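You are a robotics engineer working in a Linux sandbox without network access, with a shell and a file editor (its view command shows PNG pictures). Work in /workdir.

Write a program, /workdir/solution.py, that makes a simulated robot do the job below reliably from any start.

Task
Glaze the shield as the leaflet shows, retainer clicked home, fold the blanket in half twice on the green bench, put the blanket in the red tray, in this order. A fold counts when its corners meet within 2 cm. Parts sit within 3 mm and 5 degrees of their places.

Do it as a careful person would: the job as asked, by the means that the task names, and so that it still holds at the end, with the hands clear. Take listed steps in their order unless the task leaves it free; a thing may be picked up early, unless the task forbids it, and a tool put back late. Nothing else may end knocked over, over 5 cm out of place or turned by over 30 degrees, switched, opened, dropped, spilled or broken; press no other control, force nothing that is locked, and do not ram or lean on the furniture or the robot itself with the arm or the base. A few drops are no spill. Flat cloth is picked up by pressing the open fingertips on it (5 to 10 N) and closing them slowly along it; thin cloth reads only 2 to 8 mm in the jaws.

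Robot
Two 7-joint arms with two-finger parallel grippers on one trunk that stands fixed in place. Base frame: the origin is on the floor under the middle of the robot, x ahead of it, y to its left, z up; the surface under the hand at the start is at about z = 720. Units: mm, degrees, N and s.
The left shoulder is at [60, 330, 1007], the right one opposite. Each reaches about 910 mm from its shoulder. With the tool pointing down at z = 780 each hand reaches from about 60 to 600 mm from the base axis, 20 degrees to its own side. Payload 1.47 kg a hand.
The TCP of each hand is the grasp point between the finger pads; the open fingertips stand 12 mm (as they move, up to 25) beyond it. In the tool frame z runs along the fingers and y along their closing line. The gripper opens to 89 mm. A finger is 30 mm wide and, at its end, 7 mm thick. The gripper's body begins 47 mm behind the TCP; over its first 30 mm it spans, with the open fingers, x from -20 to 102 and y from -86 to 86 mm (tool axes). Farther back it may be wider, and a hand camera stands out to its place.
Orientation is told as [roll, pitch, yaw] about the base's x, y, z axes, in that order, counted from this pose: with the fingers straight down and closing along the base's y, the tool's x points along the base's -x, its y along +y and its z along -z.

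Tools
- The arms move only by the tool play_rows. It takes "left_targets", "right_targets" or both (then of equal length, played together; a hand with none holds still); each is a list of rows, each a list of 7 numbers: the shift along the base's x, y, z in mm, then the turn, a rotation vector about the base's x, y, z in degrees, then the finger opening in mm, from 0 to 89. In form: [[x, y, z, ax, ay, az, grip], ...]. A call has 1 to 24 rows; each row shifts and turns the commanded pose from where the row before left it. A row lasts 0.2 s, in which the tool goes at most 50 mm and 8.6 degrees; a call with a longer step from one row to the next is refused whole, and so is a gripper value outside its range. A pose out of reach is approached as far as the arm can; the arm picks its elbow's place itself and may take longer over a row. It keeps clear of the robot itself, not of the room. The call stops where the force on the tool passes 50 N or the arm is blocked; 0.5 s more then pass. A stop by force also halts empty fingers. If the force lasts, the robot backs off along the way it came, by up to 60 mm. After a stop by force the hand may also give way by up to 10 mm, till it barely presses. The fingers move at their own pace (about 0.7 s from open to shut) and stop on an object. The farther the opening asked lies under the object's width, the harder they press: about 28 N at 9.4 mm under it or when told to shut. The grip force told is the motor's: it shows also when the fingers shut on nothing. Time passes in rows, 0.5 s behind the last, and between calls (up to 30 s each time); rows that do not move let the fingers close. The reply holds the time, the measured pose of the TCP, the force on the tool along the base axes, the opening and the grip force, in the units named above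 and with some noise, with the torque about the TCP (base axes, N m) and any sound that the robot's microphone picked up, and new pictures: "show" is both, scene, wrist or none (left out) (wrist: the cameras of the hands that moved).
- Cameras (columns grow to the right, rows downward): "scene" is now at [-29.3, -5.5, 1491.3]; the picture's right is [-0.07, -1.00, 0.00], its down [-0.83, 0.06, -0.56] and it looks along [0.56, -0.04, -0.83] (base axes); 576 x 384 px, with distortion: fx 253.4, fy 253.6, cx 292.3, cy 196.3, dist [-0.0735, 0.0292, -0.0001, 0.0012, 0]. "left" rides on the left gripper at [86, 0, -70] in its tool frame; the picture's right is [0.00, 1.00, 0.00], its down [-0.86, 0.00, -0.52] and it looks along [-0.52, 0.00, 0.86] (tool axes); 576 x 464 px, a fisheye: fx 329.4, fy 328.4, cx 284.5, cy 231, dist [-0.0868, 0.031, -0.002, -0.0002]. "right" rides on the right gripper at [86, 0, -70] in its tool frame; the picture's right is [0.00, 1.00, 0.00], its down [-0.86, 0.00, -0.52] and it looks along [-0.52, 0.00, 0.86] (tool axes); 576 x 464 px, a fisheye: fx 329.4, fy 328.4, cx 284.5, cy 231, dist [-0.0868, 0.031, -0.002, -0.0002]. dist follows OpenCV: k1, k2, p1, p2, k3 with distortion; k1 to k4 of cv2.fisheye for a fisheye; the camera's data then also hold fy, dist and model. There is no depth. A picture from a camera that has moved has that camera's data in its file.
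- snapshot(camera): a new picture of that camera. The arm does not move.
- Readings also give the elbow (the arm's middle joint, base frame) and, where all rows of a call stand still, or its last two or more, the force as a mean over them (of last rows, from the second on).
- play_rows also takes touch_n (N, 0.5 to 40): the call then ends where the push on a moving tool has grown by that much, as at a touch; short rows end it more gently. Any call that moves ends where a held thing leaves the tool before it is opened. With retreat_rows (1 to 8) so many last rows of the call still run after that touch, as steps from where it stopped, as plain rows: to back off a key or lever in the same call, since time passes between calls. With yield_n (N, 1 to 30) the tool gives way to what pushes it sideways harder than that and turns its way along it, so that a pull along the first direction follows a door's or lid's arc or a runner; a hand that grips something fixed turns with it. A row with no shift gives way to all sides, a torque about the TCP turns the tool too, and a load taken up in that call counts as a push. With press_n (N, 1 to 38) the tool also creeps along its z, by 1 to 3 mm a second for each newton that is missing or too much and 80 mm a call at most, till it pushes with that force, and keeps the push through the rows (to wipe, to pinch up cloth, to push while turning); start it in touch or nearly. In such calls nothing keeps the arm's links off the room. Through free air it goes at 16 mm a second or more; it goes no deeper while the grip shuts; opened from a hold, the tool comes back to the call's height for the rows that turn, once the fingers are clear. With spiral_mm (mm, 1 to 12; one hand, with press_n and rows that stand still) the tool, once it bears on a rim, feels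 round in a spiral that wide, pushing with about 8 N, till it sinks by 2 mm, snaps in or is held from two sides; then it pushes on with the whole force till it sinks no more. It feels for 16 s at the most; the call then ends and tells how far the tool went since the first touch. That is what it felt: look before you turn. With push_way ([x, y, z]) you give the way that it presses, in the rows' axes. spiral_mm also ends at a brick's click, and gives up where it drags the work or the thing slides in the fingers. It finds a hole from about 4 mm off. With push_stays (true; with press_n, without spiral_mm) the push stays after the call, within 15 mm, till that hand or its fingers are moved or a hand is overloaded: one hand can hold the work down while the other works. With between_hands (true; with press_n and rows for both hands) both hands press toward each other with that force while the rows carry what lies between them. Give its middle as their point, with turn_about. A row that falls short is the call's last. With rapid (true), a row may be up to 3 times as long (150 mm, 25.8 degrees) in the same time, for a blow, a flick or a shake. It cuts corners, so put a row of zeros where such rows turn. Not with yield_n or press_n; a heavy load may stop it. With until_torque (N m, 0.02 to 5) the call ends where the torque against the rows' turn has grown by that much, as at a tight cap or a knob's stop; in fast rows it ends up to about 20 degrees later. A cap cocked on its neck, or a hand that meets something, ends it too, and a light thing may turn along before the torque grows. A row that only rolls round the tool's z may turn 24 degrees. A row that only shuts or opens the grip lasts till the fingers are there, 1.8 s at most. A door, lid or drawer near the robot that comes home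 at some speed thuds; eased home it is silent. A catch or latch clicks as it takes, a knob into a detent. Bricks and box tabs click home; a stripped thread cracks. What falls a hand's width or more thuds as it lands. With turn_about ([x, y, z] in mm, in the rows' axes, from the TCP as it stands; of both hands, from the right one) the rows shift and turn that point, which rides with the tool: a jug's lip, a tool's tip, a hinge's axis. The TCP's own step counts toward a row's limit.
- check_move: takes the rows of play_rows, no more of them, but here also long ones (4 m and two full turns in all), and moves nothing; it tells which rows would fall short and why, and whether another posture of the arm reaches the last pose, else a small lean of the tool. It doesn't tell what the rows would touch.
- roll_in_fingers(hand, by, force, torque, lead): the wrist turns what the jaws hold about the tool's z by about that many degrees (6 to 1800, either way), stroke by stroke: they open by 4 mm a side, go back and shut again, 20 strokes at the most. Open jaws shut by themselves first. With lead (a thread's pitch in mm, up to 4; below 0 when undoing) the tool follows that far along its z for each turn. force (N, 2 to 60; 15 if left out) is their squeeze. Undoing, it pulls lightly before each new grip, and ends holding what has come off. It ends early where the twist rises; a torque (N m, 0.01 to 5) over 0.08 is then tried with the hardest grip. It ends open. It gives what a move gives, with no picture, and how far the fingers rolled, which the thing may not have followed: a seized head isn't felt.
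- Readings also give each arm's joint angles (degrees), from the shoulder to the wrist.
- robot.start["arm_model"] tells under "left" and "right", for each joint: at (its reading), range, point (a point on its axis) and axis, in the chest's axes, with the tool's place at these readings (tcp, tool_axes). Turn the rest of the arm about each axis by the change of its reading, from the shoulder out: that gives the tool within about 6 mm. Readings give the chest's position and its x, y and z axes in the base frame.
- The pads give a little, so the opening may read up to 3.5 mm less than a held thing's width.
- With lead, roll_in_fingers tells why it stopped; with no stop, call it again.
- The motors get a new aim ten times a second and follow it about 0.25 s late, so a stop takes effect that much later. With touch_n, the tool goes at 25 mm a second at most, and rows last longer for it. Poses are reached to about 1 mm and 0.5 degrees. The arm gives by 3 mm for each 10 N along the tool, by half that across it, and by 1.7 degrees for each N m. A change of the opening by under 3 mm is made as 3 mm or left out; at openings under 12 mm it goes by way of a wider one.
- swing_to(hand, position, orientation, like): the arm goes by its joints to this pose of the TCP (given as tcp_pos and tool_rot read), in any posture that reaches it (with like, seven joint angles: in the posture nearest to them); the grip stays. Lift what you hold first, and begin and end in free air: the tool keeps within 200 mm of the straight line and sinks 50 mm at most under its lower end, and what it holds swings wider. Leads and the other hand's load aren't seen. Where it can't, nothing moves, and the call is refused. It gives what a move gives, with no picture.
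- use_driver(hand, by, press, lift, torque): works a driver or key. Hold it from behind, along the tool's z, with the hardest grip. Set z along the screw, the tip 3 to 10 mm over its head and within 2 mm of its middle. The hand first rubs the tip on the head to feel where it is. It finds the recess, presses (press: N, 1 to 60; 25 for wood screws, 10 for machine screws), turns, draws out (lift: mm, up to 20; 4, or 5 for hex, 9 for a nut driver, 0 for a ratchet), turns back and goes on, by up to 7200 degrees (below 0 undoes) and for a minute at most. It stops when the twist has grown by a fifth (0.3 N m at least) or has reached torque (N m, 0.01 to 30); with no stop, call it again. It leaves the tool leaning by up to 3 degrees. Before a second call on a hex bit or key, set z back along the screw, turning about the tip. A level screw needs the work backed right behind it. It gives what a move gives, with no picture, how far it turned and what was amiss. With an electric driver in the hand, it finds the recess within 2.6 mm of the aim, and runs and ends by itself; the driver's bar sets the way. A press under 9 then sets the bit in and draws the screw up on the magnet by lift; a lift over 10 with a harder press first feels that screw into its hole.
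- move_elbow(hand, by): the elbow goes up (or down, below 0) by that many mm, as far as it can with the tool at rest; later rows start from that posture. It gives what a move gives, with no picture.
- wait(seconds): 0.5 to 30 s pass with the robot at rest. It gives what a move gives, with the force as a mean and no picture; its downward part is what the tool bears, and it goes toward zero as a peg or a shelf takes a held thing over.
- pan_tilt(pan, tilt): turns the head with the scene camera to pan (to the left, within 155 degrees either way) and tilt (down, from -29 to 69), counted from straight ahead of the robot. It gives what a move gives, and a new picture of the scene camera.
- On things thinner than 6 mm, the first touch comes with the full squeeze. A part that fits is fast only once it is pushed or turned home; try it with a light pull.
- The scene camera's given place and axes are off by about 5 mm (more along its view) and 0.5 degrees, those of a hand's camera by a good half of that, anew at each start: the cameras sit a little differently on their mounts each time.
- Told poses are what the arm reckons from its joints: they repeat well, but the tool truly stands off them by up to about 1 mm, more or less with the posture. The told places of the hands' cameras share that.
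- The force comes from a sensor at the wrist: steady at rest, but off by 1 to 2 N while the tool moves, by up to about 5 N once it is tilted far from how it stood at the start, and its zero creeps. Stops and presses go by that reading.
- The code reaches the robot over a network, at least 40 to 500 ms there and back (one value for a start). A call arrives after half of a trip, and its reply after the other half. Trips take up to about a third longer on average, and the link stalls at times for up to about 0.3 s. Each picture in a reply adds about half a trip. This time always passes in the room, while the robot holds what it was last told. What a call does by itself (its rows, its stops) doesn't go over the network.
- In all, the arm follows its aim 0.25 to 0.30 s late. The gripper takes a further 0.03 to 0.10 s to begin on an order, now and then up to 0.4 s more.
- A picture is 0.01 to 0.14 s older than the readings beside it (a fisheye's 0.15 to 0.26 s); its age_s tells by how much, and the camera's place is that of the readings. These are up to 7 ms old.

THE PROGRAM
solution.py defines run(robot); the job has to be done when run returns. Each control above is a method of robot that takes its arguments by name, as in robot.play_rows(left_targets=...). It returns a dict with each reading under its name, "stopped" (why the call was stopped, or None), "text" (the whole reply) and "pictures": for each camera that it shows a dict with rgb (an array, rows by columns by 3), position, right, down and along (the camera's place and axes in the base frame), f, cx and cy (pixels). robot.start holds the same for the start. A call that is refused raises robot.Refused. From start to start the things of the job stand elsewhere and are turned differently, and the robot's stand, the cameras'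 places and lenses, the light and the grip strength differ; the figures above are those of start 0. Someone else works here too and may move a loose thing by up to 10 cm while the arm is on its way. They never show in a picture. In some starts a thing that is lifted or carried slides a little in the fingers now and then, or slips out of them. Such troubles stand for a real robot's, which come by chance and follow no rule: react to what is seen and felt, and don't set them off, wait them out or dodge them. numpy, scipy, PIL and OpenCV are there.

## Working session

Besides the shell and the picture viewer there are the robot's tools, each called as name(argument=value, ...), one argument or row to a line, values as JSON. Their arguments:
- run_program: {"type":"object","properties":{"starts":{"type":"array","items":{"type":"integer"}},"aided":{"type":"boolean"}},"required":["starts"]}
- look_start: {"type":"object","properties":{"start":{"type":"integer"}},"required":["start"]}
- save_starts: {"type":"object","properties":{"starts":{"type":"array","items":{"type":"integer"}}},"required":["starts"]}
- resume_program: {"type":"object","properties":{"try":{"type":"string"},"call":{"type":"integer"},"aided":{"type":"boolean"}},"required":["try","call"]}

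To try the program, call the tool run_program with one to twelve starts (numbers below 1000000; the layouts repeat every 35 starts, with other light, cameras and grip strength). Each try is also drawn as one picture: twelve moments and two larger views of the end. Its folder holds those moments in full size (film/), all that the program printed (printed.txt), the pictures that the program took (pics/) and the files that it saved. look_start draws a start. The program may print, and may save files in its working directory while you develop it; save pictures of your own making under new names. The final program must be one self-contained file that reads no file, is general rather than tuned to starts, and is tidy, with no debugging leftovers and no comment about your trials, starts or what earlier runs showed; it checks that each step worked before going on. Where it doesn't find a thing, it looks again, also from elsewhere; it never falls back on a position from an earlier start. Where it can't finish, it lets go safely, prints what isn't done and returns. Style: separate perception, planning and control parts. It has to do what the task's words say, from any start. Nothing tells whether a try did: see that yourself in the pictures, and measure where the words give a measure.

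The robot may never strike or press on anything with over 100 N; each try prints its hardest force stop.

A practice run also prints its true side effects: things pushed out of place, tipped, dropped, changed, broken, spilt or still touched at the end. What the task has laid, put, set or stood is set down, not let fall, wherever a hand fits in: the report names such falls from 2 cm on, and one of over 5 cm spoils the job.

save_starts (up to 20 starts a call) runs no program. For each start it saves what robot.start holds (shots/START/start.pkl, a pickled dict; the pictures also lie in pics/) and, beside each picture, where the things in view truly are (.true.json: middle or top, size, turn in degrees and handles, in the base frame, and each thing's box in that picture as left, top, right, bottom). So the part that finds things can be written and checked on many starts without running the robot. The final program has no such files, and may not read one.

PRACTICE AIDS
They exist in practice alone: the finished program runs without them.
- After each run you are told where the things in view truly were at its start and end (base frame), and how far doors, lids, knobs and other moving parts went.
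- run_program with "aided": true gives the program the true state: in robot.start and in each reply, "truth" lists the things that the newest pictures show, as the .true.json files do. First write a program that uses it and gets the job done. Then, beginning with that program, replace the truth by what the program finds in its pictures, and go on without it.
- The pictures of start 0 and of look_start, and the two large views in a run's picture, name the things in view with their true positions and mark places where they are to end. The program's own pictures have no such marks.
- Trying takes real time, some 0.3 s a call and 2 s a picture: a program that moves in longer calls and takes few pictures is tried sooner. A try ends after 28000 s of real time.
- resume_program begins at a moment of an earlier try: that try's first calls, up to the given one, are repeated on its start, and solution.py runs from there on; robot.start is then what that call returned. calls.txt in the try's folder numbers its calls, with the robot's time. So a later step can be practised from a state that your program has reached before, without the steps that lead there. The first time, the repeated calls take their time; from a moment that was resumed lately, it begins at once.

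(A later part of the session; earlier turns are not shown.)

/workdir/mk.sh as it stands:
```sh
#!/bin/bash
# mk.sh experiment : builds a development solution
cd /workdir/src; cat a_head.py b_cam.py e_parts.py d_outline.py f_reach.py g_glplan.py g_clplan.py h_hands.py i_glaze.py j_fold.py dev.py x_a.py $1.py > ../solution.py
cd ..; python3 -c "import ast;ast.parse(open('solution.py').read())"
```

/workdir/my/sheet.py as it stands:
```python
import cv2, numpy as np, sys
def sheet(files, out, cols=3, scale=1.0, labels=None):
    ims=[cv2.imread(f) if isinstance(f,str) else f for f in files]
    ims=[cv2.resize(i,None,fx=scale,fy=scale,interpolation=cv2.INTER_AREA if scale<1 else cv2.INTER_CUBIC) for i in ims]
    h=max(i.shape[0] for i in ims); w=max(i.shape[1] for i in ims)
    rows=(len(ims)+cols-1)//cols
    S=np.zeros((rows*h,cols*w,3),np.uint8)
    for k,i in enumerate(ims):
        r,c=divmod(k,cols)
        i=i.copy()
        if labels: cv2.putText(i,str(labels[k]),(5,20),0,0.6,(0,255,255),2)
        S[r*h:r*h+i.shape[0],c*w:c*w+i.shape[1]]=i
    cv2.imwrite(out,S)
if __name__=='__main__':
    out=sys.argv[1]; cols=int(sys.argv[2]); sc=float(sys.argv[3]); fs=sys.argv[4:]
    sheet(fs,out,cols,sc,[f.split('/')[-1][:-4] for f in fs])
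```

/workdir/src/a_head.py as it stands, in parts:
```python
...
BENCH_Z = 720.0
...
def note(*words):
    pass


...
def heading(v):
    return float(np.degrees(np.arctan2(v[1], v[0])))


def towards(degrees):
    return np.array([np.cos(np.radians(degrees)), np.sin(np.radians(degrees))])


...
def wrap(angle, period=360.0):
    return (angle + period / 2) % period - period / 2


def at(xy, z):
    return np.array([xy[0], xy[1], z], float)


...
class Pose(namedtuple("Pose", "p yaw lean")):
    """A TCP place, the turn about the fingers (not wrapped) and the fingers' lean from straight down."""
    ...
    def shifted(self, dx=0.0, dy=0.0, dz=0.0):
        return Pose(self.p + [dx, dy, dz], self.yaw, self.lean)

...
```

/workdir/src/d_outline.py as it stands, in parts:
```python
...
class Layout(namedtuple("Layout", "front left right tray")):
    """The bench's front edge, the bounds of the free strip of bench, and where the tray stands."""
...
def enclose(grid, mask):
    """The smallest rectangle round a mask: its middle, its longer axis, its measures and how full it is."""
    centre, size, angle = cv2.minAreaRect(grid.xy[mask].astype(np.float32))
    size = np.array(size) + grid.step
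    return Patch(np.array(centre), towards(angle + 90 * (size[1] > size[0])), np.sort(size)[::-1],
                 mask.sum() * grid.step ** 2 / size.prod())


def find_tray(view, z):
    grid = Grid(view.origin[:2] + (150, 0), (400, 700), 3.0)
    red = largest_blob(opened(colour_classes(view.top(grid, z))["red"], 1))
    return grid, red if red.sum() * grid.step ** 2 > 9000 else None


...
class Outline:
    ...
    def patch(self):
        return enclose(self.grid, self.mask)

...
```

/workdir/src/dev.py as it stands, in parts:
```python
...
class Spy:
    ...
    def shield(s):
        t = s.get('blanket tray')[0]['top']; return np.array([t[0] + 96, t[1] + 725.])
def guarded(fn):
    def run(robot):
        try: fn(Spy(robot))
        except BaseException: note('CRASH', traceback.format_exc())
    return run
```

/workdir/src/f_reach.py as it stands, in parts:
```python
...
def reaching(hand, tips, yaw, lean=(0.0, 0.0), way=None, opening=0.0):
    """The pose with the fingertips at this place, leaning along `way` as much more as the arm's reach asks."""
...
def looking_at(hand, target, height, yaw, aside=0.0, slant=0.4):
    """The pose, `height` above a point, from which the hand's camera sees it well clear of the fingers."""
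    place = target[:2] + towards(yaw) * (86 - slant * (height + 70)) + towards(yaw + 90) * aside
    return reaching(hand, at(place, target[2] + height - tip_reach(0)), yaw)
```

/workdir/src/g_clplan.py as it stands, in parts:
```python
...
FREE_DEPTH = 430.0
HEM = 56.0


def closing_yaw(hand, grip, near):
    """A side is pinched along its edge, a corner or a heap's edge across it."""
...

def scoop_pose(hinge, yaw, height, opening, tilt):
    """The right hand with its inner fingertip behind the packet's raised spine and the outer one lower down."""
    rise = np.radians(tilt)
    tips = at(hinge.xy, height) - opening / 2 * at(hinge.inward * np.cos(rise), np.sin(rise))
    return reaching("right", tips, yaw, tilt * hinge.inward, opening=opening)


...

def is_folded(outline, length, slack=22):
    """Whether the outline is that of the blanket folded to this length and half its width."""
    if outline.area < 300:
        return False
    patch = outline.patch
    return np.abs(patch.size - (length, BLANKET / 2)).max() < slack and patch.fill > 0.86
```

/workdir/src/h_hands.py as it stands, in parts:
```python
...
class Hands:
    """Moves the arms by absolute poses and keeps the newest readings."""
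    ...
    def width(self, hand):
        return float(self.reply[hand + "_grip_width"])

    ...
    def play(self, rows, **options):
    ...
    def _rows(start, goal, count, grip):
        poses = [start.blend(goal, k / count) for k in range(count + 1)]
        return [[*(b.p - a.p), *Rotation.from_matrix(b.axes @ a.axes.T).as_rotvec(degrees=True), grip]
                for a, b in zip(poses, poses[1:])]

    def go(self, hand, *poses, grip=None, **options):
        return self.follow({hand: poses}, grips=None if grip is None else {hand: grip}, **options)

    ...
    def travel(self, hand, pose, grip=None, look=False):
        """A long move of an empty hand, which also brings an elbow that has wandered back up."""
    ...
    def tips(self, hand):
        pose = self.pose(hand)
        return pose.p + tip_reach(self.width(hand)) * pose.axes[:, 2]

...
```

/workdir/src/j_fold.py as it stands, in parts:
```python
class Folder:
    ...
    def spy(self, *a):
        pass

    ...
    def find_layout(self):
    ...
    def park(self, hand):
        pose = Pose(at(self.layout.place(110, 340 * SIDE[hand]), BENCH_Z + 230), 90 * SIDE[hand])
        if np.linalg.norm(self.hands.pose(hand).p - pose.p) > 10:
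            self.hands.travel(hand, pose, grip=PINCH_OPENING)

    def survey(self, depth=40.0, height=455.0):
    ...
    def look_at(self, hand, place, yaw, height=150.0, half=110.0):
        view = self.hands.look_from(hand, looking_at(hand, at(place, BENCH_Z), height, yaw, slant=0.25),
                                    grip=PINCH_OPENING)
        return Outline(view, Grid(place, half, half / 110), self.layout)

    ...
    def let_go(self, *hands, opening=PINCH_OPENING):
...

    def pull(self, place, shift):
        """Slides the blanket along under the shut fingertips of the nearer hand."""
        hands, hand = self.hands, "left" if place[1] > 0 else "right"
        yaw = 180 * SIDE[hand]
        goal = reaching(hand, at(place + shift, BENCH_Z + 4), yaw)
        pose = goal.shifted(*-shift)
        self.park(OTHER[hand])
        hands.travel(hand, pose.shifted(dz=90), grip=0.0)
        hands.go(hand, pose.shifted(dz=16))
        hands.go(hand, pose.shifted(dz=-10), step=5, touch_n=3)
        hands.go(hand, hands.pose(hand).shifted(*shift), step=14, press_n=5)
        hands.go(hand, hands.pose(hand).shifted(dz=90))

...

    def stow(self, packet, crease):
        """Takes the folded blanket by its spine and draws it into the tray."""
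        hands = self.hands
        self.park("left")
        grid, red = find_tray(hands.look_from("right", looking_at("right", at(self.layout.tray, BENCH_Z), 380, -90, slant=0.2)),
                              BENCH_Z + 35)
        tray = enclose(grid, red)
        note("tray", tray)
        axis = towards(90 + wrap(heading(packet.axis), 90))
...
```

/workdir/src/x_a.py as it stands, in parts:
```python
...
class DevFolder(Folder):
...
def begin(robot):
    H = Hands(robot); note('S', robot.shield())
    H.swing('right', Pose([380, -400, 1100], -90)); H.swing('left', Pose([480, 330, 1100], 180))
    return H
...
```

run_program(
  starts=[3,15],
  aided=true,
)

```text
start 3: the program ran to its end; ended at 81 s after 53 calls; force stops 0; side effects: none; picture: runs/017_start3/film.png
truly, at the start (base frame, mm): cover lens middle [397.0, 322.0, 733.0], turned 0.0 degrees; cover lens middle [378.0, 491.0, 733.0], turned -3.0 degrees; filter lens middle [385.0, 405.0, 733.0], turned 0.0 degrees; lens retainer middle [469.0, 208.0, 726.0], turned -16.0 degrees; blanket middle [582.0, -11.0, 739.0], its own corners [[601.0, 52.0, 721.0], [700.0, -44.0, 724.0], [485.0, -77.0, 721.0], [461.0, 114.0, 721.0]], 32% lying open; green bench top [645.0, 80.0, 720.0], turned -90.0 degrees; blanket tray top [560.0, -310.0, 724.0], turned -90.0 degrees; hand shield middle [656.0, 415.0, 744.0], turned -90.0 degrees; red tray middle [560.0, -310.0, 737.0], turned -90.0 degrees
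truly, at the end (base frame, mm): cover lens middle [397.0, 322.0, 733.0], turned 0.0 degrees; cover lens middle [378.0, 491.0, 733.0], turned -3.0 degrees; filter lens middle [385.0, 405.0, 733.0], turned 0.0 degrees; lens retainer middle [469.0, 208.0, 726.0], turned -16.0 degrees; blanket middle [582.0, -11.0, 739.0], its own corners [[601.0, 52.0, 721.0], [700.0, -44.0, 724.0], [485.0, -77.0, 721.0], [461.0, 114.0, 721.0]], 32% lying open; green bench top [645.0, 80.0, 720.0], turned -90.0 degrees; blanket tray top [560.0, -310.0, 724.0], turned -90.0 degrees; hand shield middle [656.0, 415.0, 744.0], turned -90.0 degrees

start 15: the program ran to its end; ended at 85 s after 52 calls; force stops 0; side effects: none; picture: runs/017_start15/film.png
truly, at the start (base frame, mm): cover lens middle [495.0, 220.0, 733.0], turned 4.0 degrees; cover lens middle [485.0, 390.0, 733.0], turned 0.0 degrees; filter lens middle [489.0, 312.0, 733.0], turned -1.0 degrees; lens retainer middle [512.0, 123.0, 726.0], turned -20.0 degrees; blanket middle [609.0, -92.0, 741.0], its own corners [[633.0, -30.0, 721.0], [733.0, -120.0, 722.0], [505.0, -169.0, 735.0], [542.0, 24.0, 722.0]], 29% lying open; green bench top [745.0, -20.0, 720.0], turned -90.0 degrees; blanket tray top [660.0, -410.0, 724.0], turned -90.0 degrees; red tray middle [660.0, -410.0, 737.0], turned -90.0 degrees
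truly, at the end (base frame, mm): cover lens middle [495.0, 220.0, 733.0], turned 4.0 degrees; cover lens middle [485.0, 390.0, 733.0], turned 0.0 degrees; filter lens middle [489.0, 312.0, 733.0], turned -1.0 degrees; lens retainer middle [512.0, 123.0, 726.0], turned -20.0 degrees; blanket middle [609.0, -92.0, 741.0], its own corners [[633.0, -30.0, 721.0], [733.0, -120.0, 722.0], [505.0, -169.0, 735.0], [542.0, 24.0, 722.0]], 29% lying open; green bench top [745.0, -20.0, 720.0], turned -90.0 degrees; blanket tray top [660.0, -410.0, 724.0], turned -90.0 degrees; hand shield middle [756.0, 315.0, 744.0], turned -90.0 degrees
```

```bash
cd /workdir; cat runs/017_start3/log.txt runs/017_start15/log.txt | cut -c1-220; ls runs/017_start3/v
```

```text
S [656. 415.]
layout Layout(front=np.float64(279.49999999999994), left=np.float64(294.4), right=np.float64(-185.6), tray=array([ 567.5, -335.6]))
-270 -200 45 69.21 [29.8  0.3] None | 154.03 [29.8  0.3] skip [  84 -102  -60  181  -90   97  110] [76.0, -624.9, 972.1]
-270 -200 60 74.39 [30.3 -0.1] None | 154.18 [30.3 -0.1] skip [  85 -101  -60  181  -90   97  112] [80.1, -625.1, 976.1]
-270 -100 45 0.29 [45.3 -0.2] None | 34.83 [44.9  0.2] None [111  31 -12 159  91 -38 103] [-1.1, -146.0, 1233.0]
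-270 -100 60 0.44 [60.1 -0.2] None | 67.90 [60.2 -0.1] None [117  38  -8 154 103 -52 102] [-32.1, -129.1, 1206.1]
-270 0 45 1.31 [45.4 -0. ] None | 33.82 [44.9 -0.2] None [105  38 -10 133 109 -41  74] [10.8, -115.2, 1207.0]
-270 0 60 0.41 [60.2 -0.3] None | 58.30 [60.3 -0.2] None [108  44  -7 131 107 -57  84] [-9.1, -98.0, 1179.8]
-270 100 45 0.60 [44.9  0. ] None | 34.33 [45.1 -0.2] None [ 72  51  24 108 100 -65  63] [117.0, -78.0, 1155.1]
-270 100 60 1.27 [59.7 -0.1] None | 56.20 [59.8 -0.1] None [ 80  56  20 106  97 -78  70] [87.1, -61.0, 1132.1]
-90 -200 45 24.03 [46.1 -0.1] None | 104.91 [46.1 -0.1] skip [ 84   8  18 175 100 -48 -72] [53.2, -239.9, 1291.1]
-90 -200 60 26.18 [46.1 -0.2] None | 102.26 [46.1 -0.2] skip [ 84   8  18 175 100 -48 -72] [53.1, -239.1, 1290.1]
-90 -100 45 0.60 [45.1 -0.1] None | 34.02 [45.1  0.2] None [ 87  31  10 159  87 -50 -77] [61.9, -135.1, 1232.0]
-90 -100 60 0.32 [59.8 -0.3] None | 56.20 [60.1 -0.3] None [ 94  41  10 154  95 -64 -73] [33.0, -101.0, 1195.1]
-90 0 45 1.27 [45.3  0. ] None | 33.32 [44.9 -0.3] None [  85   38   10  134  100  -52 -101] [71.1, -111.0, 1208.0]
-90 0 60 0.74 [60.  -0.1] None | 56.00 [60.3 -0.1] None [ 92  45   9 132  99 -67 -93] [44.0, -87.0, 1178.0]
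-90 100 45 0.99 [45.  -0.1] None | 34.32 [45.1  0. ] None [  67   53   31  108   96  -70 -116] [139.1, -79.1, 1145.9]
-90 100 60 0.45 [60.  -0.1] None | 55.90 [60.  -0.2] None [ 83  27   6 128 -79  65  62] [74.9, -151.0, 1244.0]
S [756. 315.]
layout Layout(front=np.float64(385.6214377498538), left=np.float64(199.80299341671707), right=np.float64(-283.1970065832829), tray=array([ 676.6, -430.2]))
-270 -200 45 32.92 [41.4 -0.1] None | 131.94 [41.4 -0.1] skip [-31 -42  52 171 -75 -16 174] [-65.9, -206.1, 1246.1]
-270 -200 60 35.22 [41.4 -0.1] None | 130.18 [41.4 -0.1] skip [-31 -42  52 171 -75 -16 174] [-66.0, -206.1, 1247.2]
-270 -100 45 0.45 [45.  -0.1] None | 0.91 [45.1 -0.2] None [ 85  40 -14 156  56 -43 115] [91.0, -104.2, 1198.9]
-270 -100 60 1.32 [60.  -0.1] None | 1.30 [60.2 -0.1] None [ 96  55 -13 151  68 -55 122] [44.9, -61.0, 1132.1]
-270 0 45 1.35 [45.3  0.2] None | 1.19 [45.  -0.1] None [ 96  46 -18 132  87 -32  86] [51.0, -85.0, 1176.0]
-270 0 60 0.64 [59.9 -0.4] None | 0.30 [60.1 -0.2] None [101  57 -16 129  88 -47  96] [22.0, -60.0, 1126.1]
-270 100 45 0.72 [45.1  0.2] None | 0.84 [45.   0.2] None [ 88  55 -10 100 113 -40  51] [78.1, -60.9, 1133.0]
-270 100 60 0.63 [59.9  0.2] None | 8.04 [60.1 -0.3] None [ 96  63 -14 101 106 -50  67] [40.0, -47.0, 1097.0]
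-90 -200 45 0.62 [45.1 -0.1] None | 99.32 [45.1 -0.2] None [ 46   7  14 176  58 -48 -89] [110.0, -261.0, 1292.0]
-90 -200 60 11.85 [45.1  0.3] None | 99.35 [45.1  0.3] skip [ 45   6  14 176  58 -47 -89] [107.1, -265.0, 1294.1]
-90 -100 45 0.80 [44.6 -0.2] None | 0.51 [45.  -0.1] None [ 52  41  16 152  60 -60 -82] [192.1, -140.0, 1194.1]
-90 -100 60 0.48 [59.9  0. ] None | 1.46 [60.  0.] None [ 61  56  12 148  63 -79 -72] [183.0, -88.0, 1130.0]
-90 0 45 1.49 [45.2  0.2] None | 1.26 [45.3 -0.3] None [  58   47   19  130   78  -57 -101] [174.9, -110.8, 1172.0]
-90 0 60 0.20 [59.8  0. ] None | 0.39 [60.2  0. ] None [ 67  57  14 128  75 -72 -90] [154.2, -73.8, 1126.0]
-90 100 45 0.45 [44.9 -0.1] None | 1.03 [45.  0.] None [  63   56   20  102   91  -59 -122] [168.1, -80.0, 1128.0]
-90 100 60 1.37 [59.9 -0.2] None | 7.00 [60.2 -0.3] None [  71   63   16  101   85  -72 -110] [139.9, -57.0, 1095.0]
003_right.json
003_right.png
005_left.json
005_left.png
```

```bash
cd /workdir; sed -n 12,60p runs/017_start3/calls.log | cut -c1-330
```

```text
#6 play_rows {'rapid': True} t=16.0 w=21(+2)
    l n=6 p[388.6, 394.8, 948.5] r[0.6, 0.3, 90.1] F[-0.2, 0.2, -0.4] w44.8/0.1 q[  1 -25 -11 144  -5  62 -97]
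#7 play_rows {'rapid': True} t=21.6 w=27(+6)
    r n=10 p[304.6, -228.0, 870.8] r[-16.0, 25.5, 146.9] F[0.0, 0.0, -0.4] w80.0/0.0 q[  84 -102  -60  181  -90   97  110]
    TEXT right hand out of reach, approached as far as the arm can: row 7 (row 7: joint 4 at its end (1 is at the shoulder); short by 8.0 mm and 7.0 degrees)
#8 play_rows {} t=22.4 w=28(+1)
    r n=8 p[304.5, -227.9, 870.9] r[-16.4, 25.2, 145.7] F[0.0, -0.4, -0.4] w80.0/0.1 q[  84 -102  -60  181  -90   97  111]
    TEXT right hand out of reach, approached as far as the arm can: row 1 (row 1: joint 4 at its end (1 is at the shoulder); short by 8.0 mm and 7.0 degrees)
#9 play_rows {'rapid': True} t=23.4 w=29(+1)
    r n=4 p[304.2, -226.8, 870.6] r[-16.7, 25.6, 145.1] F[-0.2, -0.6, -0.7] w80.0/0.0 q[  85 -101  -60  181  -90   97  112]
    TEXT right hand out of reach, approached as far as the arm can: row 1 (row 1: joint 4 at its end (1 is at the shoulder); short by 18.0 mm and 16.0 degrees)
#10 play_rows {} t=24.2 w=30(+1)
    r n=8 p[304.0, -225.7, 870.6] r[-17.4, 25.6, 143.7] F[0.1, -0.3, -0.8] w80.0/0.0 q[  85 -100  -59  181  -90   96  114]
    TEXT right hand out of reach, approached as far as the arm can: row 1 (row 1: joint 4 at its end (1 is at the shoulder); short by 9.0 mm and 7.0 degrees)
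#11 swing_to {'hand': 'right'} t=28.9 w=36(+5)
    r n=0 p[257.2, -99.9, 828.9] r[-44.8, -0.2, 89.9] F[-0.1, -0.2, -0.7] w80.0/0.1 q[108  14 -11 158 106 -44  78]
#12 play_rows {'rapid': True} t=29.7 w=38(+2)
    r n=1 p[257.2, -99.8, 828.8] r[-45.3, 0.2, 89.9] F[-0.1, 0.0, -0.5] w80.0/0.0 q[108  15 -11 157 107 -44  78]
#13 play_rows {} t=31.1 w=39(+2)
    r n=5 p[256.8, -100.7, 761.8] r[-44.9, 0.0, 90.2] F[-0.1, -0.3, -0.6] w80.0/0.0 q[111  31 -12 159  91 -38 103]
    TEXT right hand out of reach, approached as far as the arm can: row 4 (row 4: the arm would meet the robot's body; short by 14.0 mm and 0.0 degrees)
#14 play_rows {} t=32.2 w=41(+1)
    r n=2 p[257.1, -99.9, 829.2] r[-45.0, 0.0, 90.2] F[0.1, -0.2, -1.1] w80.0/0.0 q[108  14 -11 158 106 -44  78]
#15 play_rows {'rapid': True} t=33.1 w=42(+1)
    r n=1 p[246.1, -99.7, 832.1] r[-60.1, 0.0, 89.8] F[-0.6, -0.3, -0.6] w80.4/0.0 q[116  30  -9 156 106 -54  94]
#16 play_rows {} t=34.1 w=44(+2)
    r n=5 p[246.4, -99.2, 798.1] r[-60.2, 0.0, 89.9] F[0.0, -0.3, -0.5] w80.0/0.2 q[117  38  -8 154 103 -52 102]
    TEXT right hand out of reach, approached as far as the arm can: row 2 (row 2: the arm would meet the robot's body; short by 8.0 mm and 0.0 degrees)
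#17 play_rows {} t=35.0 w=46(+2)
    r n=1 p[246.3, -101.3, 832.7] r[-59.6, 0.1, 90.0] F[-0.3, 0.3, -0.9] w80.0/0.1 q[116  29  -8 157 106 -54  94]
#18 play_rows {'rapid': True} t=36.2 w=47(+2)
    r n=2 p[257.8, 1.1, 829.0] r[-45.4, 0.0, 90.0] F[-0.1, -0.3, -0.6] w80.0/0.0 q[101  26  -7 134 115 -48  61]
#19 play_rows {} t=37.6 w=50(+2)
    r n=5 p[257.1, -0.3, 760.8] r[-44.9, 0.1, 89.9] F[-0.2, -0.2, -0.6] w80.0/0.2 q[105  38 -10 133 109 -41  74]
    TEXT right hand out of reach, approached as far as the arm can: row 4 (row 4: the arm would meet the robot's body; short by 14.0 mm and 0.0 degrees)
#20 play_rows {} t=38.7 w=52(+2)
    r n=2 p[256.4, -0.2, 829.5] r[-44.9, 0.0, 90.1] F[-0.1, 0.0, -0.6] w80.0/0.0 q[101  25  -8 134 116 -47  60]
#21 play_rows {'rapid': True} t=39.5 w=53(+1)
    r n=1 p[246.8, 0.0, 832.1] r[-60.2, -0.1, 89.7] F[-0.3, -0.5, -0.7] w80.0/0.1 q[110  36  -9 133 110 -58  76]
#22 play_rows {} t=40.8 w=55(+3)
    r n=5 p[246.4, 0.6, 788.5] r[-60.3, -0.1, 89.8] F[-0.4, -0.2, -0.7] w80.0/0.0 q[108  44  -7 131 107 -57  84]
    TEXT right hand out of reach, approached as far as the arm can: row 3 (row 3: the arm would meet the robot's body; short by 18.0 mm and 0.0 degrees)
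#23 play_rows {} t=41.6 w=56(+1)
    r n=1 p[247.0, -0.4, 832.3] r[-59.7, 0.0, 90.4] F[-0.6, -0.1, -0.7] w80.0/0.0 q[107  36  -6 134 108 -59  77]
#24 play_rows {'rapid': True} t=43.2 w=58(+2)
    r n=2 p[256.8, 100.5, 828.8] r[-44.9, -0.1, 89.9] F[-0.2, 0.0, -0.7] w80.0/0.0 q[ 70  42  28 108 106 -68  54]
#25 play_rows {} t=44.6 w=60(+2)
    r n=5 p[257.3, 99.3, 761.3] r[-45.1, 0.0, 89.8] F[-0.2, -0.2, -1.0] w80.0/0.0 q[ 72  51  24 108 100 -65  63]
    TEXT right hand out of reach, approached as far as the arm can: row 4 (row 4: the arm would meet the robot's body; short by 14.0 mm and 0.0 degrees)
```

View /workdir/runs/017_start3/film.png

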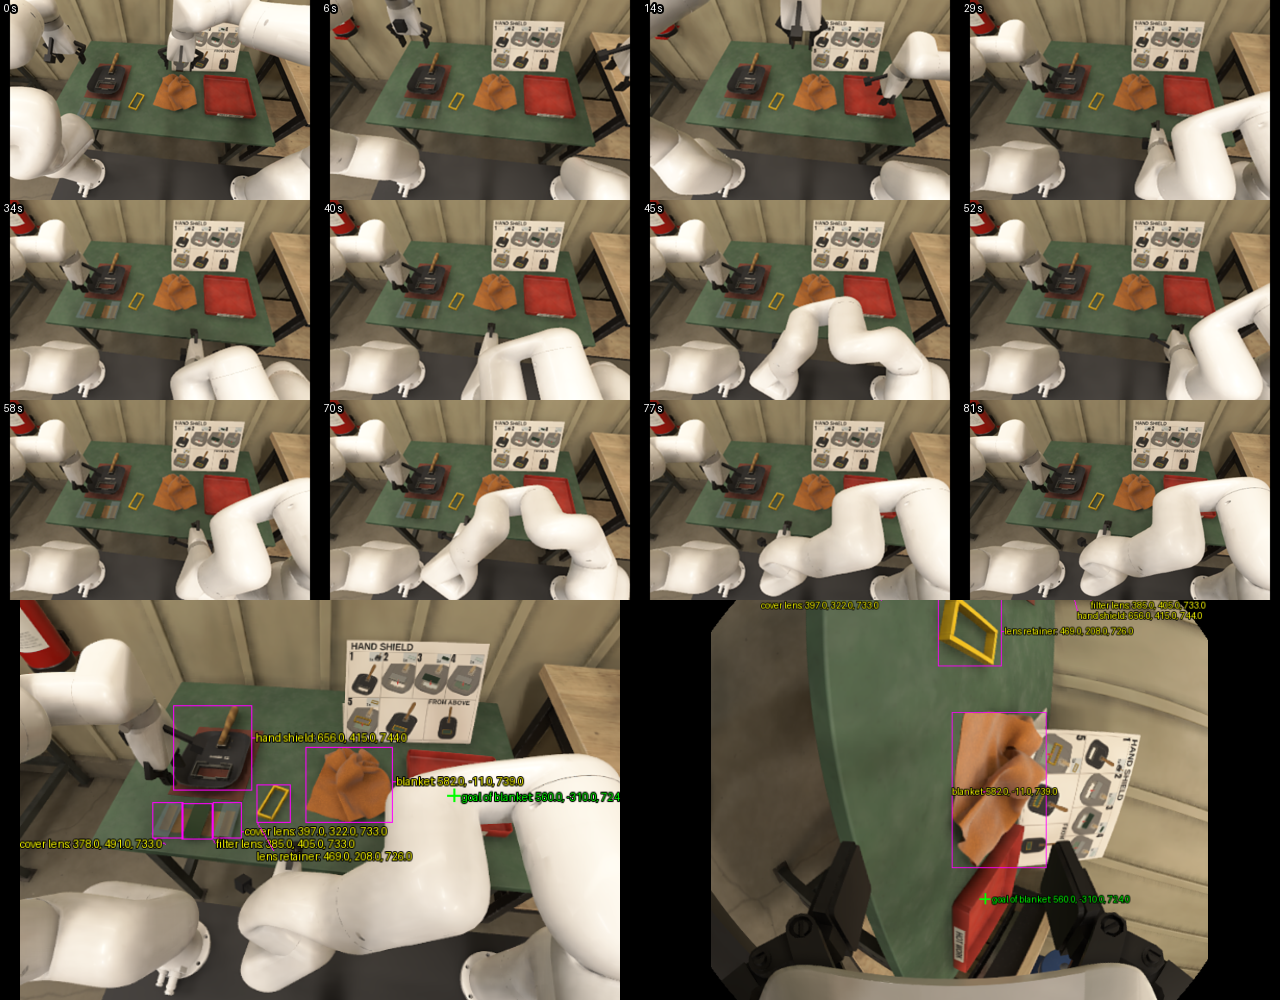

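```bash
cd /workdir; cat > src/x_17.py <<'E'

def hem_pose(hand, place, height, opening, lean, yaw, way=np.array([1.0, 0.0])):
    rise = np.radians(lean)
    return reaching(hand, at(place, BENCH_Z + height) + opening / 2 * at(way * np.cos(rise), np.sin(rise)), yaw, lean * way, opening=opening)
def experiment(robot):
    H = begin(robot); F = DevFolder(H); F.find_layout(); L = F.layout; F.park('left'); note(np.round(robot.shield()))
    H.travel('right', Pose([420, 0, 950], -180)); yaw = -270; y = 0
    for w in (80, 55):
        for lean in (30, 38, 45):
            out = []
            for d in (3, 15, 30, 45):
                p = hem_pose('right', (L.front - d, y), 30, w, lean, yaw)
                H.go('right', p, grip=w)
                r = robot.check_move(right_targets=[[0, 0, -5, 0, 0, 0, w]] * 16)
                import re; m = re.search(r'row (\d+)', r['text']); out.append(35 - 5 * int(m.group(1)) if m else None)
            note(w, lean, out)
    note(r['text'][:300])
    H.go('right', hem_pose('right', (L.front - 15, y), 30, 80, 35, yaw), grip=80)
    for h in (-5, -10, -16, -24):
        H.go('right', hem_pose('right', (L.front - 15, y), h, 80, 35, yaw))
        st = H.go('right', hem_pose('right', (L.front + 20, y), h, 80, 35, yaw), step=6, touch_n=2)
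        r = np.radians(35); note('touch', h, st and st[:50], H.tips('right') - 40 * np.array([np.cos(r), 0, np.sin(r)]), L.front)
        H.go('right', hem_pose('right', (L.front - 15, y), h, 80, 35, yaw))
    H.go('right', hem_pose('right', (L.front - 15, y), 60, 80, 35, yaw))
    o = F.look_at('right', np.array([L.front, 0]), -270, 120)
run = guarded(experiment)
E
./mk.sh x_17
```

```text
(no output)
```

run_program(
  starts=[3,0],
  aided=true,
)

```text
start 3: the program ran to its end; ended at 66 s after 70 calls; force stops 0; side effects: none; picture: runs/018_start3/film.png
truly, at the start (base frame, mm): cover lens middle [397.0, 322.0, 733.0], turned 0.0 degrees; cover lens middle [378.0, 491.0, 733.0], turned -3.0 degrees; filter lens middle [385.0, 405.0, 733.0], turned 0.0 degrees; lens retainer middle [469.0, 208.0, 726.0], turned -16.0 degrees; blanket middle [582.0, -11.0, 739.0], its own corners [[601.0, 52.0, 721.0], [700.0, -44.0, 724.0], [485.0, -77.0, 721.0], [461.0, 114.0, 721.0]], 32% lying open; green bench top [645.0, 80.0, 720.0], turned -90.0 degrees; blanket tray top [560.0, -310.0, 724.0], turned -90.0 degrees; hand shield middle [656.0, 415.0, 744.0], turned -90.0 degrees; red tray middle [560.0, -310.0, 737.0], turned -90.0 degrees
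truly, at the end (base frame, mm): cover lens middle [397.0, 322.0, 733.0], turned 0.0 degrees; cover lens middle [378.0, 491.0, 733.0], turned -3.0 degrees; filter lens middle [385.0, 405.0, 733.0], turned 0.0 degrees; lens retainer middle [469.0, 208.0, 726.0], turned -16.0 degrees; blanket middle [582.0, -11.0, 739.0], its own corners [[601.0, 52.0, 721.0], [700.0, -44.0, 724.0], [485.0, -77.0, 721.0], [461.0, 114.0, 721.0]], 32% lying open; green bench top [645.0, 80.0, 720.0], turned -90.0 degrees; blanket tray top [560.0, -310.0, 724.0], turned -90.0 degrees; hand shield middle [656.0, 415.0, 744.0], turned -90.0 degrees

start 0: the program ran to its end; ended at 72 s after 69 calls; force stops 0; side effects: none; picture: runs/018_start0/film.png
truly, at the start (base frame, mm): cover lens middle [377.0, 225.0, 733.0], turned -5.0 degrees; cover lens middle [385.0, 390.0, 733.0], turned 0.0 degrees; filter lens middle [394.0, 313.0, 733.0], turned -3.0 degrees; lens retainer middle [421.0, 121.0, 726.0], turned 42.0 degrees; blanket middle [597.0, -117.0, 742.0], its own corners [[621.0, -40.0, 721.0], [708.0, -153.0, 722.0], [467.0, -163.0, 721.0], [516.0, -3.0, 721.0]], 23% lying open; green bench top [645.0, -20.0, 720.0], turned -90.0 degrees; blanket tray top [560.0, -410.0, 724.0], turned -90.0 degrees; red tray middle [560.0, -410.0, 737.0], turned -90.0 degrees; hand shield middle [656.0, 315.0, 744.0], turned -90.0 degrees
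truly, at the end (base frame, mm): cover lens middle [377.0, 225.0, 733.0], turned -5.0 degrees; cover lens middle [385.0, 390.0, 733.0], turned 0.0 degrees; filter lens middle [394.0, 313.0, 733.0], turned -3.0 degrees; lens retainer middle [421.0, 121.0, 726.0], turned 42.0 degrees; blanket middle [597.0, -117.0, 742.0], its own corners [[621.0, -40.0, 721.0], [708.0, -153.0, 722.0], [467.0, -163.0, 721.0], [516.0, -3.0, 721.0]], 23% lying open; green bench top [645.0, -20.0, 720.0], turned -90.0 degrees; blanket tray top [560.0, -410.0, 724.0], turned -90.0 degrees; hand shield middle [656.0, 315.0, 744.0], turned -90.0 degrees
```

```bash
cd /workdir; cat runs/018_start3/log.txt runs/018_start0/log.txt | cut -c1-320; ls runs/018_start3/v
```

```text
S [656. 415.]
layout Layout(front=np.float64(282.19999999999993), left=np.float64(293.8), right=np.float64(-186.2), tray=array([ 568.7, -334.7]))
[656. 415.]
80 30 [None, None, None, -20]
80 38 [None, None, None, -5]
80 45 [None, None, -5, 0]
55 30 [None, None, None, -15]
55 38 [None, None, None, -5]
55 45 [None, None, 0, 5]
right hand would fall short: row 6, 7, 8, 9, 10, 11, 12, 13, 14, 15, 16 (row 6: the arm would meet the robot's body; short by 5.0 mm and 0.0 degrees; no clear posture reaches the last pose from here)
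touch -5 stopped in row 5 (right hand): the force on the to [285.6  -0.6 714.9] 282.20
touch -10 stopped in row 5 (right hand): the force on the to [285.4  -0.3 710.2] 282.20
touch -16 stopped in row 5 (right hand): the force on the to [285.5   0.3 703.8] 282.20
touch -24 stopped in row 5 (right hand): the force on the to [285.8  -0.3 696.4] 282.20
S [656. 315.]
layout Layout(front=np.float64(285.29850214575293), left=np.float64(198.86603641105228), right=np.float64(-281.1339635889477), tray=array([ 573.3, -428.1]))
[656. 315.]
80 30 [None, None, None, -25]
80 38 [None, None, None, -10]
80 45 [None, None, None, 0]
55 30 [None, None, None, -15]
55 38 [None, None, None, -5]
55 45 [None, None, -40, 5]
right hand would fall short: row 6, 7, 8, 9, 10, 11, 12, 13, 14, 15, 16 (row 6: the arm would meet the robot's body; short by 5.0 mm and 0.0 degrees; no clear posture reaches the last pose from here)
touch -5 stopped in row 5 (right hand): the force on the to [285.3  -0.4 715.1] 285.30
touch -10 stopped in row 4 (right hand): the force on the to [285.6  -0.1 709.8] 285.30
touch -16 stopped in row 4 (right hand): the force on the to [285.1   0.4 704.2] 285.30
touch -24 stopped in row 4 (right hand): the force on the to [285.4   0.7 696. ] 285.30
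003_right.json
003_right.png
005_left.json
005_left.png
070_right.json
070_right.png
```

```bash
cd /workdir; python3 - <<'E'
import re
p='src/g_clplan.py'; s=open(p).read()
i=s.index('def scoop_pose'); j=s.index('def is_folded')
s=s[:i]+'''def ledge_pose(place, height, opening):
    """The right hand leaning at the bench's front edge, the tip of its lower finger at this place and height."""
    jaw = np.array([np.cos(np.radians(LEDGE_LEAN)), 0, np.sin(np.radians(LEDGE_LEAN))])
    return reaching("right", at(place, BENCH_Z + height) + opening / 2 * jaw, -270, (LEDGE_LEAN, 0), opening=opening)


def lifting_path(place):
    """Poses that raise the packet by its near edge till it hangs."""
    return [reaching("right", at(place + (depth, 0), BENCH_Z + height), -270, (lean, 0))
            for depth, height, lean in ((5, 60, 35), (50, 135, 25), (115, 205, 8))]


def towing_path(tray):
    """Poses that draw the hanging packet over the tray's rim and lay it down inside."""
    angle = wrap(heading(tray.axis), 90)
    way = towards(90 + angle)
    return [reaching("right", at(tray.centre + ahead * way, BENCH_Z + height), angle - 180, lean * way)
            for ahead, height, lean in ((215, 205, 0), (190, 196, 0), (120, 185, 8), (40, 140, 18), (-40, 65, 22),
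                                        (-72, 26, 20), (-76, 15, 20))]


'''+s[j:]
s=s.replace("HEM = 56.0\n","HEM = 56.0\nLEDGE_LEAN = 38.0\nOVERHANG = 26.0\n")
open(p,'w').write(s)
p='src/j_fold.py'; s=open(p).read()
i=s.index('    def stow(')
s=s[:i]+'''    def locate_tray(self):
        pose = looking_at("right", at(self.layout.tray, BENCH_Z), 380, -90, slant=0.2)
        return enclose(*find_tray(self.hands.travel("right", pose, look=True), BENCH_Z + 35))

    def take_ledge(self, place):
        """Grips all plies of the edge that stands out over the bench's front, by their faces."""
        hands, wide = self.hands, 80.0
        hands.travel("right", ledge_pose(place + (-48, 0), 90, wide), grip=wide)
        hands.go("right", *(ledge_pose(place + (depth, 0), height, wide)
                            for depth, height in ((-46, 2), (-30, -18), (-14, -30))), step=25)
        hands.go("right", ledge_pose(place + (12, 0), -30, wide), step=6, touch_n=2)
        face = hands.tips("right")[0] - wide / 2 * np.cos(np.radians(LEDGE_LEAN))
        place = np.array([face - 2.5, place[1]])
        note("face", face, self.layout.front)
        hands.go("right", ledge_pose(place, -30, wide), ledge_pose(place, 3, wide), step=12, rest=1)
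        self.spy("tent")
        widths = np.r_[wide, 65, 50, 40, 30, 22, 15, 10]
        poses = [ledge_pose(place, 3, width) for width in widths]
        rows = [hands._rows(a, b, 1, width)[0] for a, b, width in zip(poses, poses[1:], widths[1:])]
        hands.play({"right": rows + [[0] * 7] * 3})
        note("ledge", hands.width("right"))
        self.spy("gripped")
        return place

    def stow(self, packet):
        """Slides the folded blanket to the bench's edge, takes it by its open side and lays it in the tray."""
        hands, layout = self.hands, self.layout
        tray = self.locate_tray()
        note("tray", tray)
        goal = np.array([layout.front - OVERHANG + packet.size.mean() / 2, np.clip(packet.centre[1], -40, 60)])
        self.pull(packet.centre, goal - packet.centre, -wrap(heading(packet.axis), 90))
        self.park("left")
        outline = self.look_at("right", goal, -270, 230, 150)
        self.spy("survey", outline)
        place = self.take_ledge(np.array([layout.front, outline.patch.centre[1]]))
        path = towing_path(tray)
        hands.go("right", *lifting_path(place), step=25)
        self.spy("lifted")
        hands.go("right", *path[:2], step=25)
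        self.spy("lifted")
        hands.go("right", *path[2:], step=22)
        self.spy("placed")
        self.let_go("right", opening=34)
'''
s=s.replace('''    def pull(self, place, shift):''','''    def pull(self, place, shift, twist=0.0):''')
s=s.replace('''        hands.go(hand, hands.pose(hand).shifted(*shift), step=14, press_n=5)''','''        pose = hands.pose(hand).shifted(*shift)
        hands.go(hand, Pose(pose.p, pose.yaw + twist, pose.lean), step=14, press_n=5)''')
open(p,'w').write(s)
E
cat > src/x_18.py <<'E'

def resumed(robot):
    H = Hands(robot); F = DevFolder(H); F.layout = Layout(285.0, 294.0, -186.0, np.array([567.0, -334.0])); return H, F
def experiment(robot):
    H, F = resumed(robot)
    o = F.survey(60, 380)
    F.stow(o.patch); F.look_at('right', F.layout.tray, -90, 250); F.spy('end')
run = guarded(experiment)
E
./mk.sh x_18; sed -n 108,114p runs/016_start3/calls.txt | cut -c1-150; sed -n 88,94p runs/016_start3/calls.txt | cut -c1-150
```

```text
108 257.4 s play_rows
109 259.8 s play_rows
110 262.1 s play_rows
111 263.9 s play_rows
112 267.1 s play_rows
113 269.1 s play_rows
114 272.0 s play_rows
88 210.5 s play_rows
89 212.4 s play_rows
90 213.6 s play_rows
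91 215.1 s play_rows
92 217.3 s play_rows
93 220.0 s play_rows
94 222.4 s play_rows
```

resume_program(
  try="016_start3",
  call=112,
  aided=true,
)

```text
start 3: the program ran to its end; ended at 319 s after 25 calls; force stops 0; side effects: none; picture: runs/019_start3/film.png
truly, at the start (base frame, mm): cover lens middle [397.0, 322.0, 733.0], turned 0.0 degrees; cover lens middle [378.0, 491.0, 733.0], turned -3.0 degrees; filter lens middle [385.0, 405.0, 733.0], turned 0.0 degrees; lens retainer middle [469.0, 208.0, 726.0], turned -16.0 degrees; blanket middle [582.0, -11.0, 739.0], its own corners [[601.0, 52.0, 721.0], [700.0, -44.0, 724.0], [485.0, -77.0, 721.0], [461.0, 114.0, 721.0]], 32% lying open; green bench top [645.0, 80.0, 720.0], turned -90.0 degrees; blanket tray top [560.0, -310.0, 724.0], turned -90.0 degrees; hand shield middle [656.0, 415.0, 744.0], turned -90.0 degrees; red tray middle [560.0, -310.0, 737.0], turned -90.0 degrees
truly, at the end (base frame, mm): cover lens middle [397.0, 322.0, 733.0], turned 0.0 degrees; cover lens middle [378.0, 491.0, 733.0], turned -3.0 degrees; filter lens middle [385.0, 405.0, 733.0], turned 0.0 degrees; lens retainer middle [376.0, 605.0, 726.0], turned 0.0 degrees; blanket middle [558.0, -322.0, 728.0], its own corners [[469.0, -415.0, 726.0], [477.0, -404.0, 725.0], [457.0, -413.0, 730.0], [461.0, -410.0, 725.0]], 27% lying open; green bench top [645.0, 80.0, 720.0], turned -90.0 degrees; blanket tray top [560.0, -310.0, 724.0], turned -90.0 degrees; red tray middle [560.0, -310.0, 737.0], turned -90.0 degrees; hand shield middle [656.0, 415.0, 744.0], turned -90.0 degrees; leaflet middle [852.0, -173.0, 853.0], turned -85.0 degrees
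```

```bash
cd /workdir; d=$(ls -d runs/019*); cut -c1-220 $d/log.txt; ls $d/v/*.png | xargs -n1 basename | tr '\n' ' '
```

```text
## survey call 1 t 268.60 w 885 [[415, 81, 721], [412, 72, 721], [412, 90, 726], [416, 85, 721]] [9, 18, 6, 4, 9, 13] [205.5 205.5] 0.97
tray Patch(centre=array([ 554.7, -312.1]), axis=array([0., 1.]), size=array([267., 267.]), fill=np.float64(0.827673651982448))
## survey call 9 t 285.70 w 930 [[270, 82, 721], [268, 73, 716], [266, 91, 726], [271, 86, 721]] [9, 18, 7, 4, 9, 13] [210.  204.5] 0.96
face 289.73 285.00
## tent call 14 t 294.80 w 956 [[270, 81, 728], [267, 72, 724], [267, 90, 735], [271, 85, 727]] [9, 18, 6, 4, 9, 13]
ledge 4.40
## gripped call 16 t 299.50 w 976 [[268, 81, 731], [265, 72, 726], [266, 89, 739], [269, 84, 731]] [9, 17, 5, 3, 8, 12]
## lifted call 18 t 303.70 w 1002 [[337, 19, 924], [337, 17, 925], [341, 43, 931], [343, 43, 923]] [2, 26, 2, 24, 24, 26] [395. 394. 928.] [402.  -7. 924.]
## lifted call 20 t 308.00 w 1037 [[507, -177, 923], [511, -175, 926], [479, -166, 926], [481, -161, 916]] [4, 33, 5, 30, 30, 33] [395. 394. 928.] [ 555. -122.  916.]
## placed call 22 t 313.50 w 1081 [[471, -411, 741], [480, -404, 730], [461, -410, 747], [465, -409, 738]] [11, 19, 4, 6, 10, 15] [395. 394. 928.] [ 555. -387.  734.]
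## end call 25 t 319.10 w 1095 [[469, -415, 726], [477, -404, 725], [457, -413, 730], [461, -410, 725]] [13, 21, 5, 9, 12, 17]
001_left.png 002_right.png 009_right.png 014_left.png 014_right.png 014_scene.png 016_left.png 016_right.png 016_scene.png 018_left.png 018_right.png 018_scene.png 020_left.png 020_right.png 020_scene.png 022_left.png 022_right.png 022_scene.png 025_right.png 
```

```bash
cd /workdir; d=runs/019_start3/v; python3 my/sheet.py my/a.png 3 0.8 $d/014_right.png $d/016_right.png $d/018_scene.png $d/020_scene.png $d/020_right.png $d/022_right.png $d/022_scene.png $d/025_right.png $d/009_right.png; grep -A1 -E '^#(12|13|14|15) ' runs/019_start3/calls.log | cut -c1-200
```

```text
#12 play_rows {'touch_n': 2} t=291.6 w=939(+5)
    r n=5 p[312.0, -5.4, 725.8] r[-38.1, 0.0, 90.0] F[-0.4, 0.0, -3.1] w80.4/0.7 q[-48 -47 124 152  12  -5 166]
--
#13 play_rows {} t=293.2 w=947(+8)
    r n=5 p[309.8, -6.4, 760.4] r[-38.0, -0.3, 90.1] F[0.1, -0.1, -1.0] w80.0/0.0 q[-39 -44 117 154  22   0 155]
--
#14 play_rows {'show': 'both'} t=294.8 w=956(+9)
    l n=1 p[394.9, 393.8, 950.6] r[-0.2, 0.0, 90.1] F[-0.1, -0.5, -0.5] w45.2/0.0 q[ -13  -24    2  143    1   61 -102]
--
#15 play_rows {} t=298.7 w=971(+14)
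    r n=10 p[276.1, -6.1, 747.0] r[-38.2, -0.5, 90.0] F[0.7, -0.4, 2.7] w4.4/28.2 q[-33 -46 120 155  30   2 156]
```

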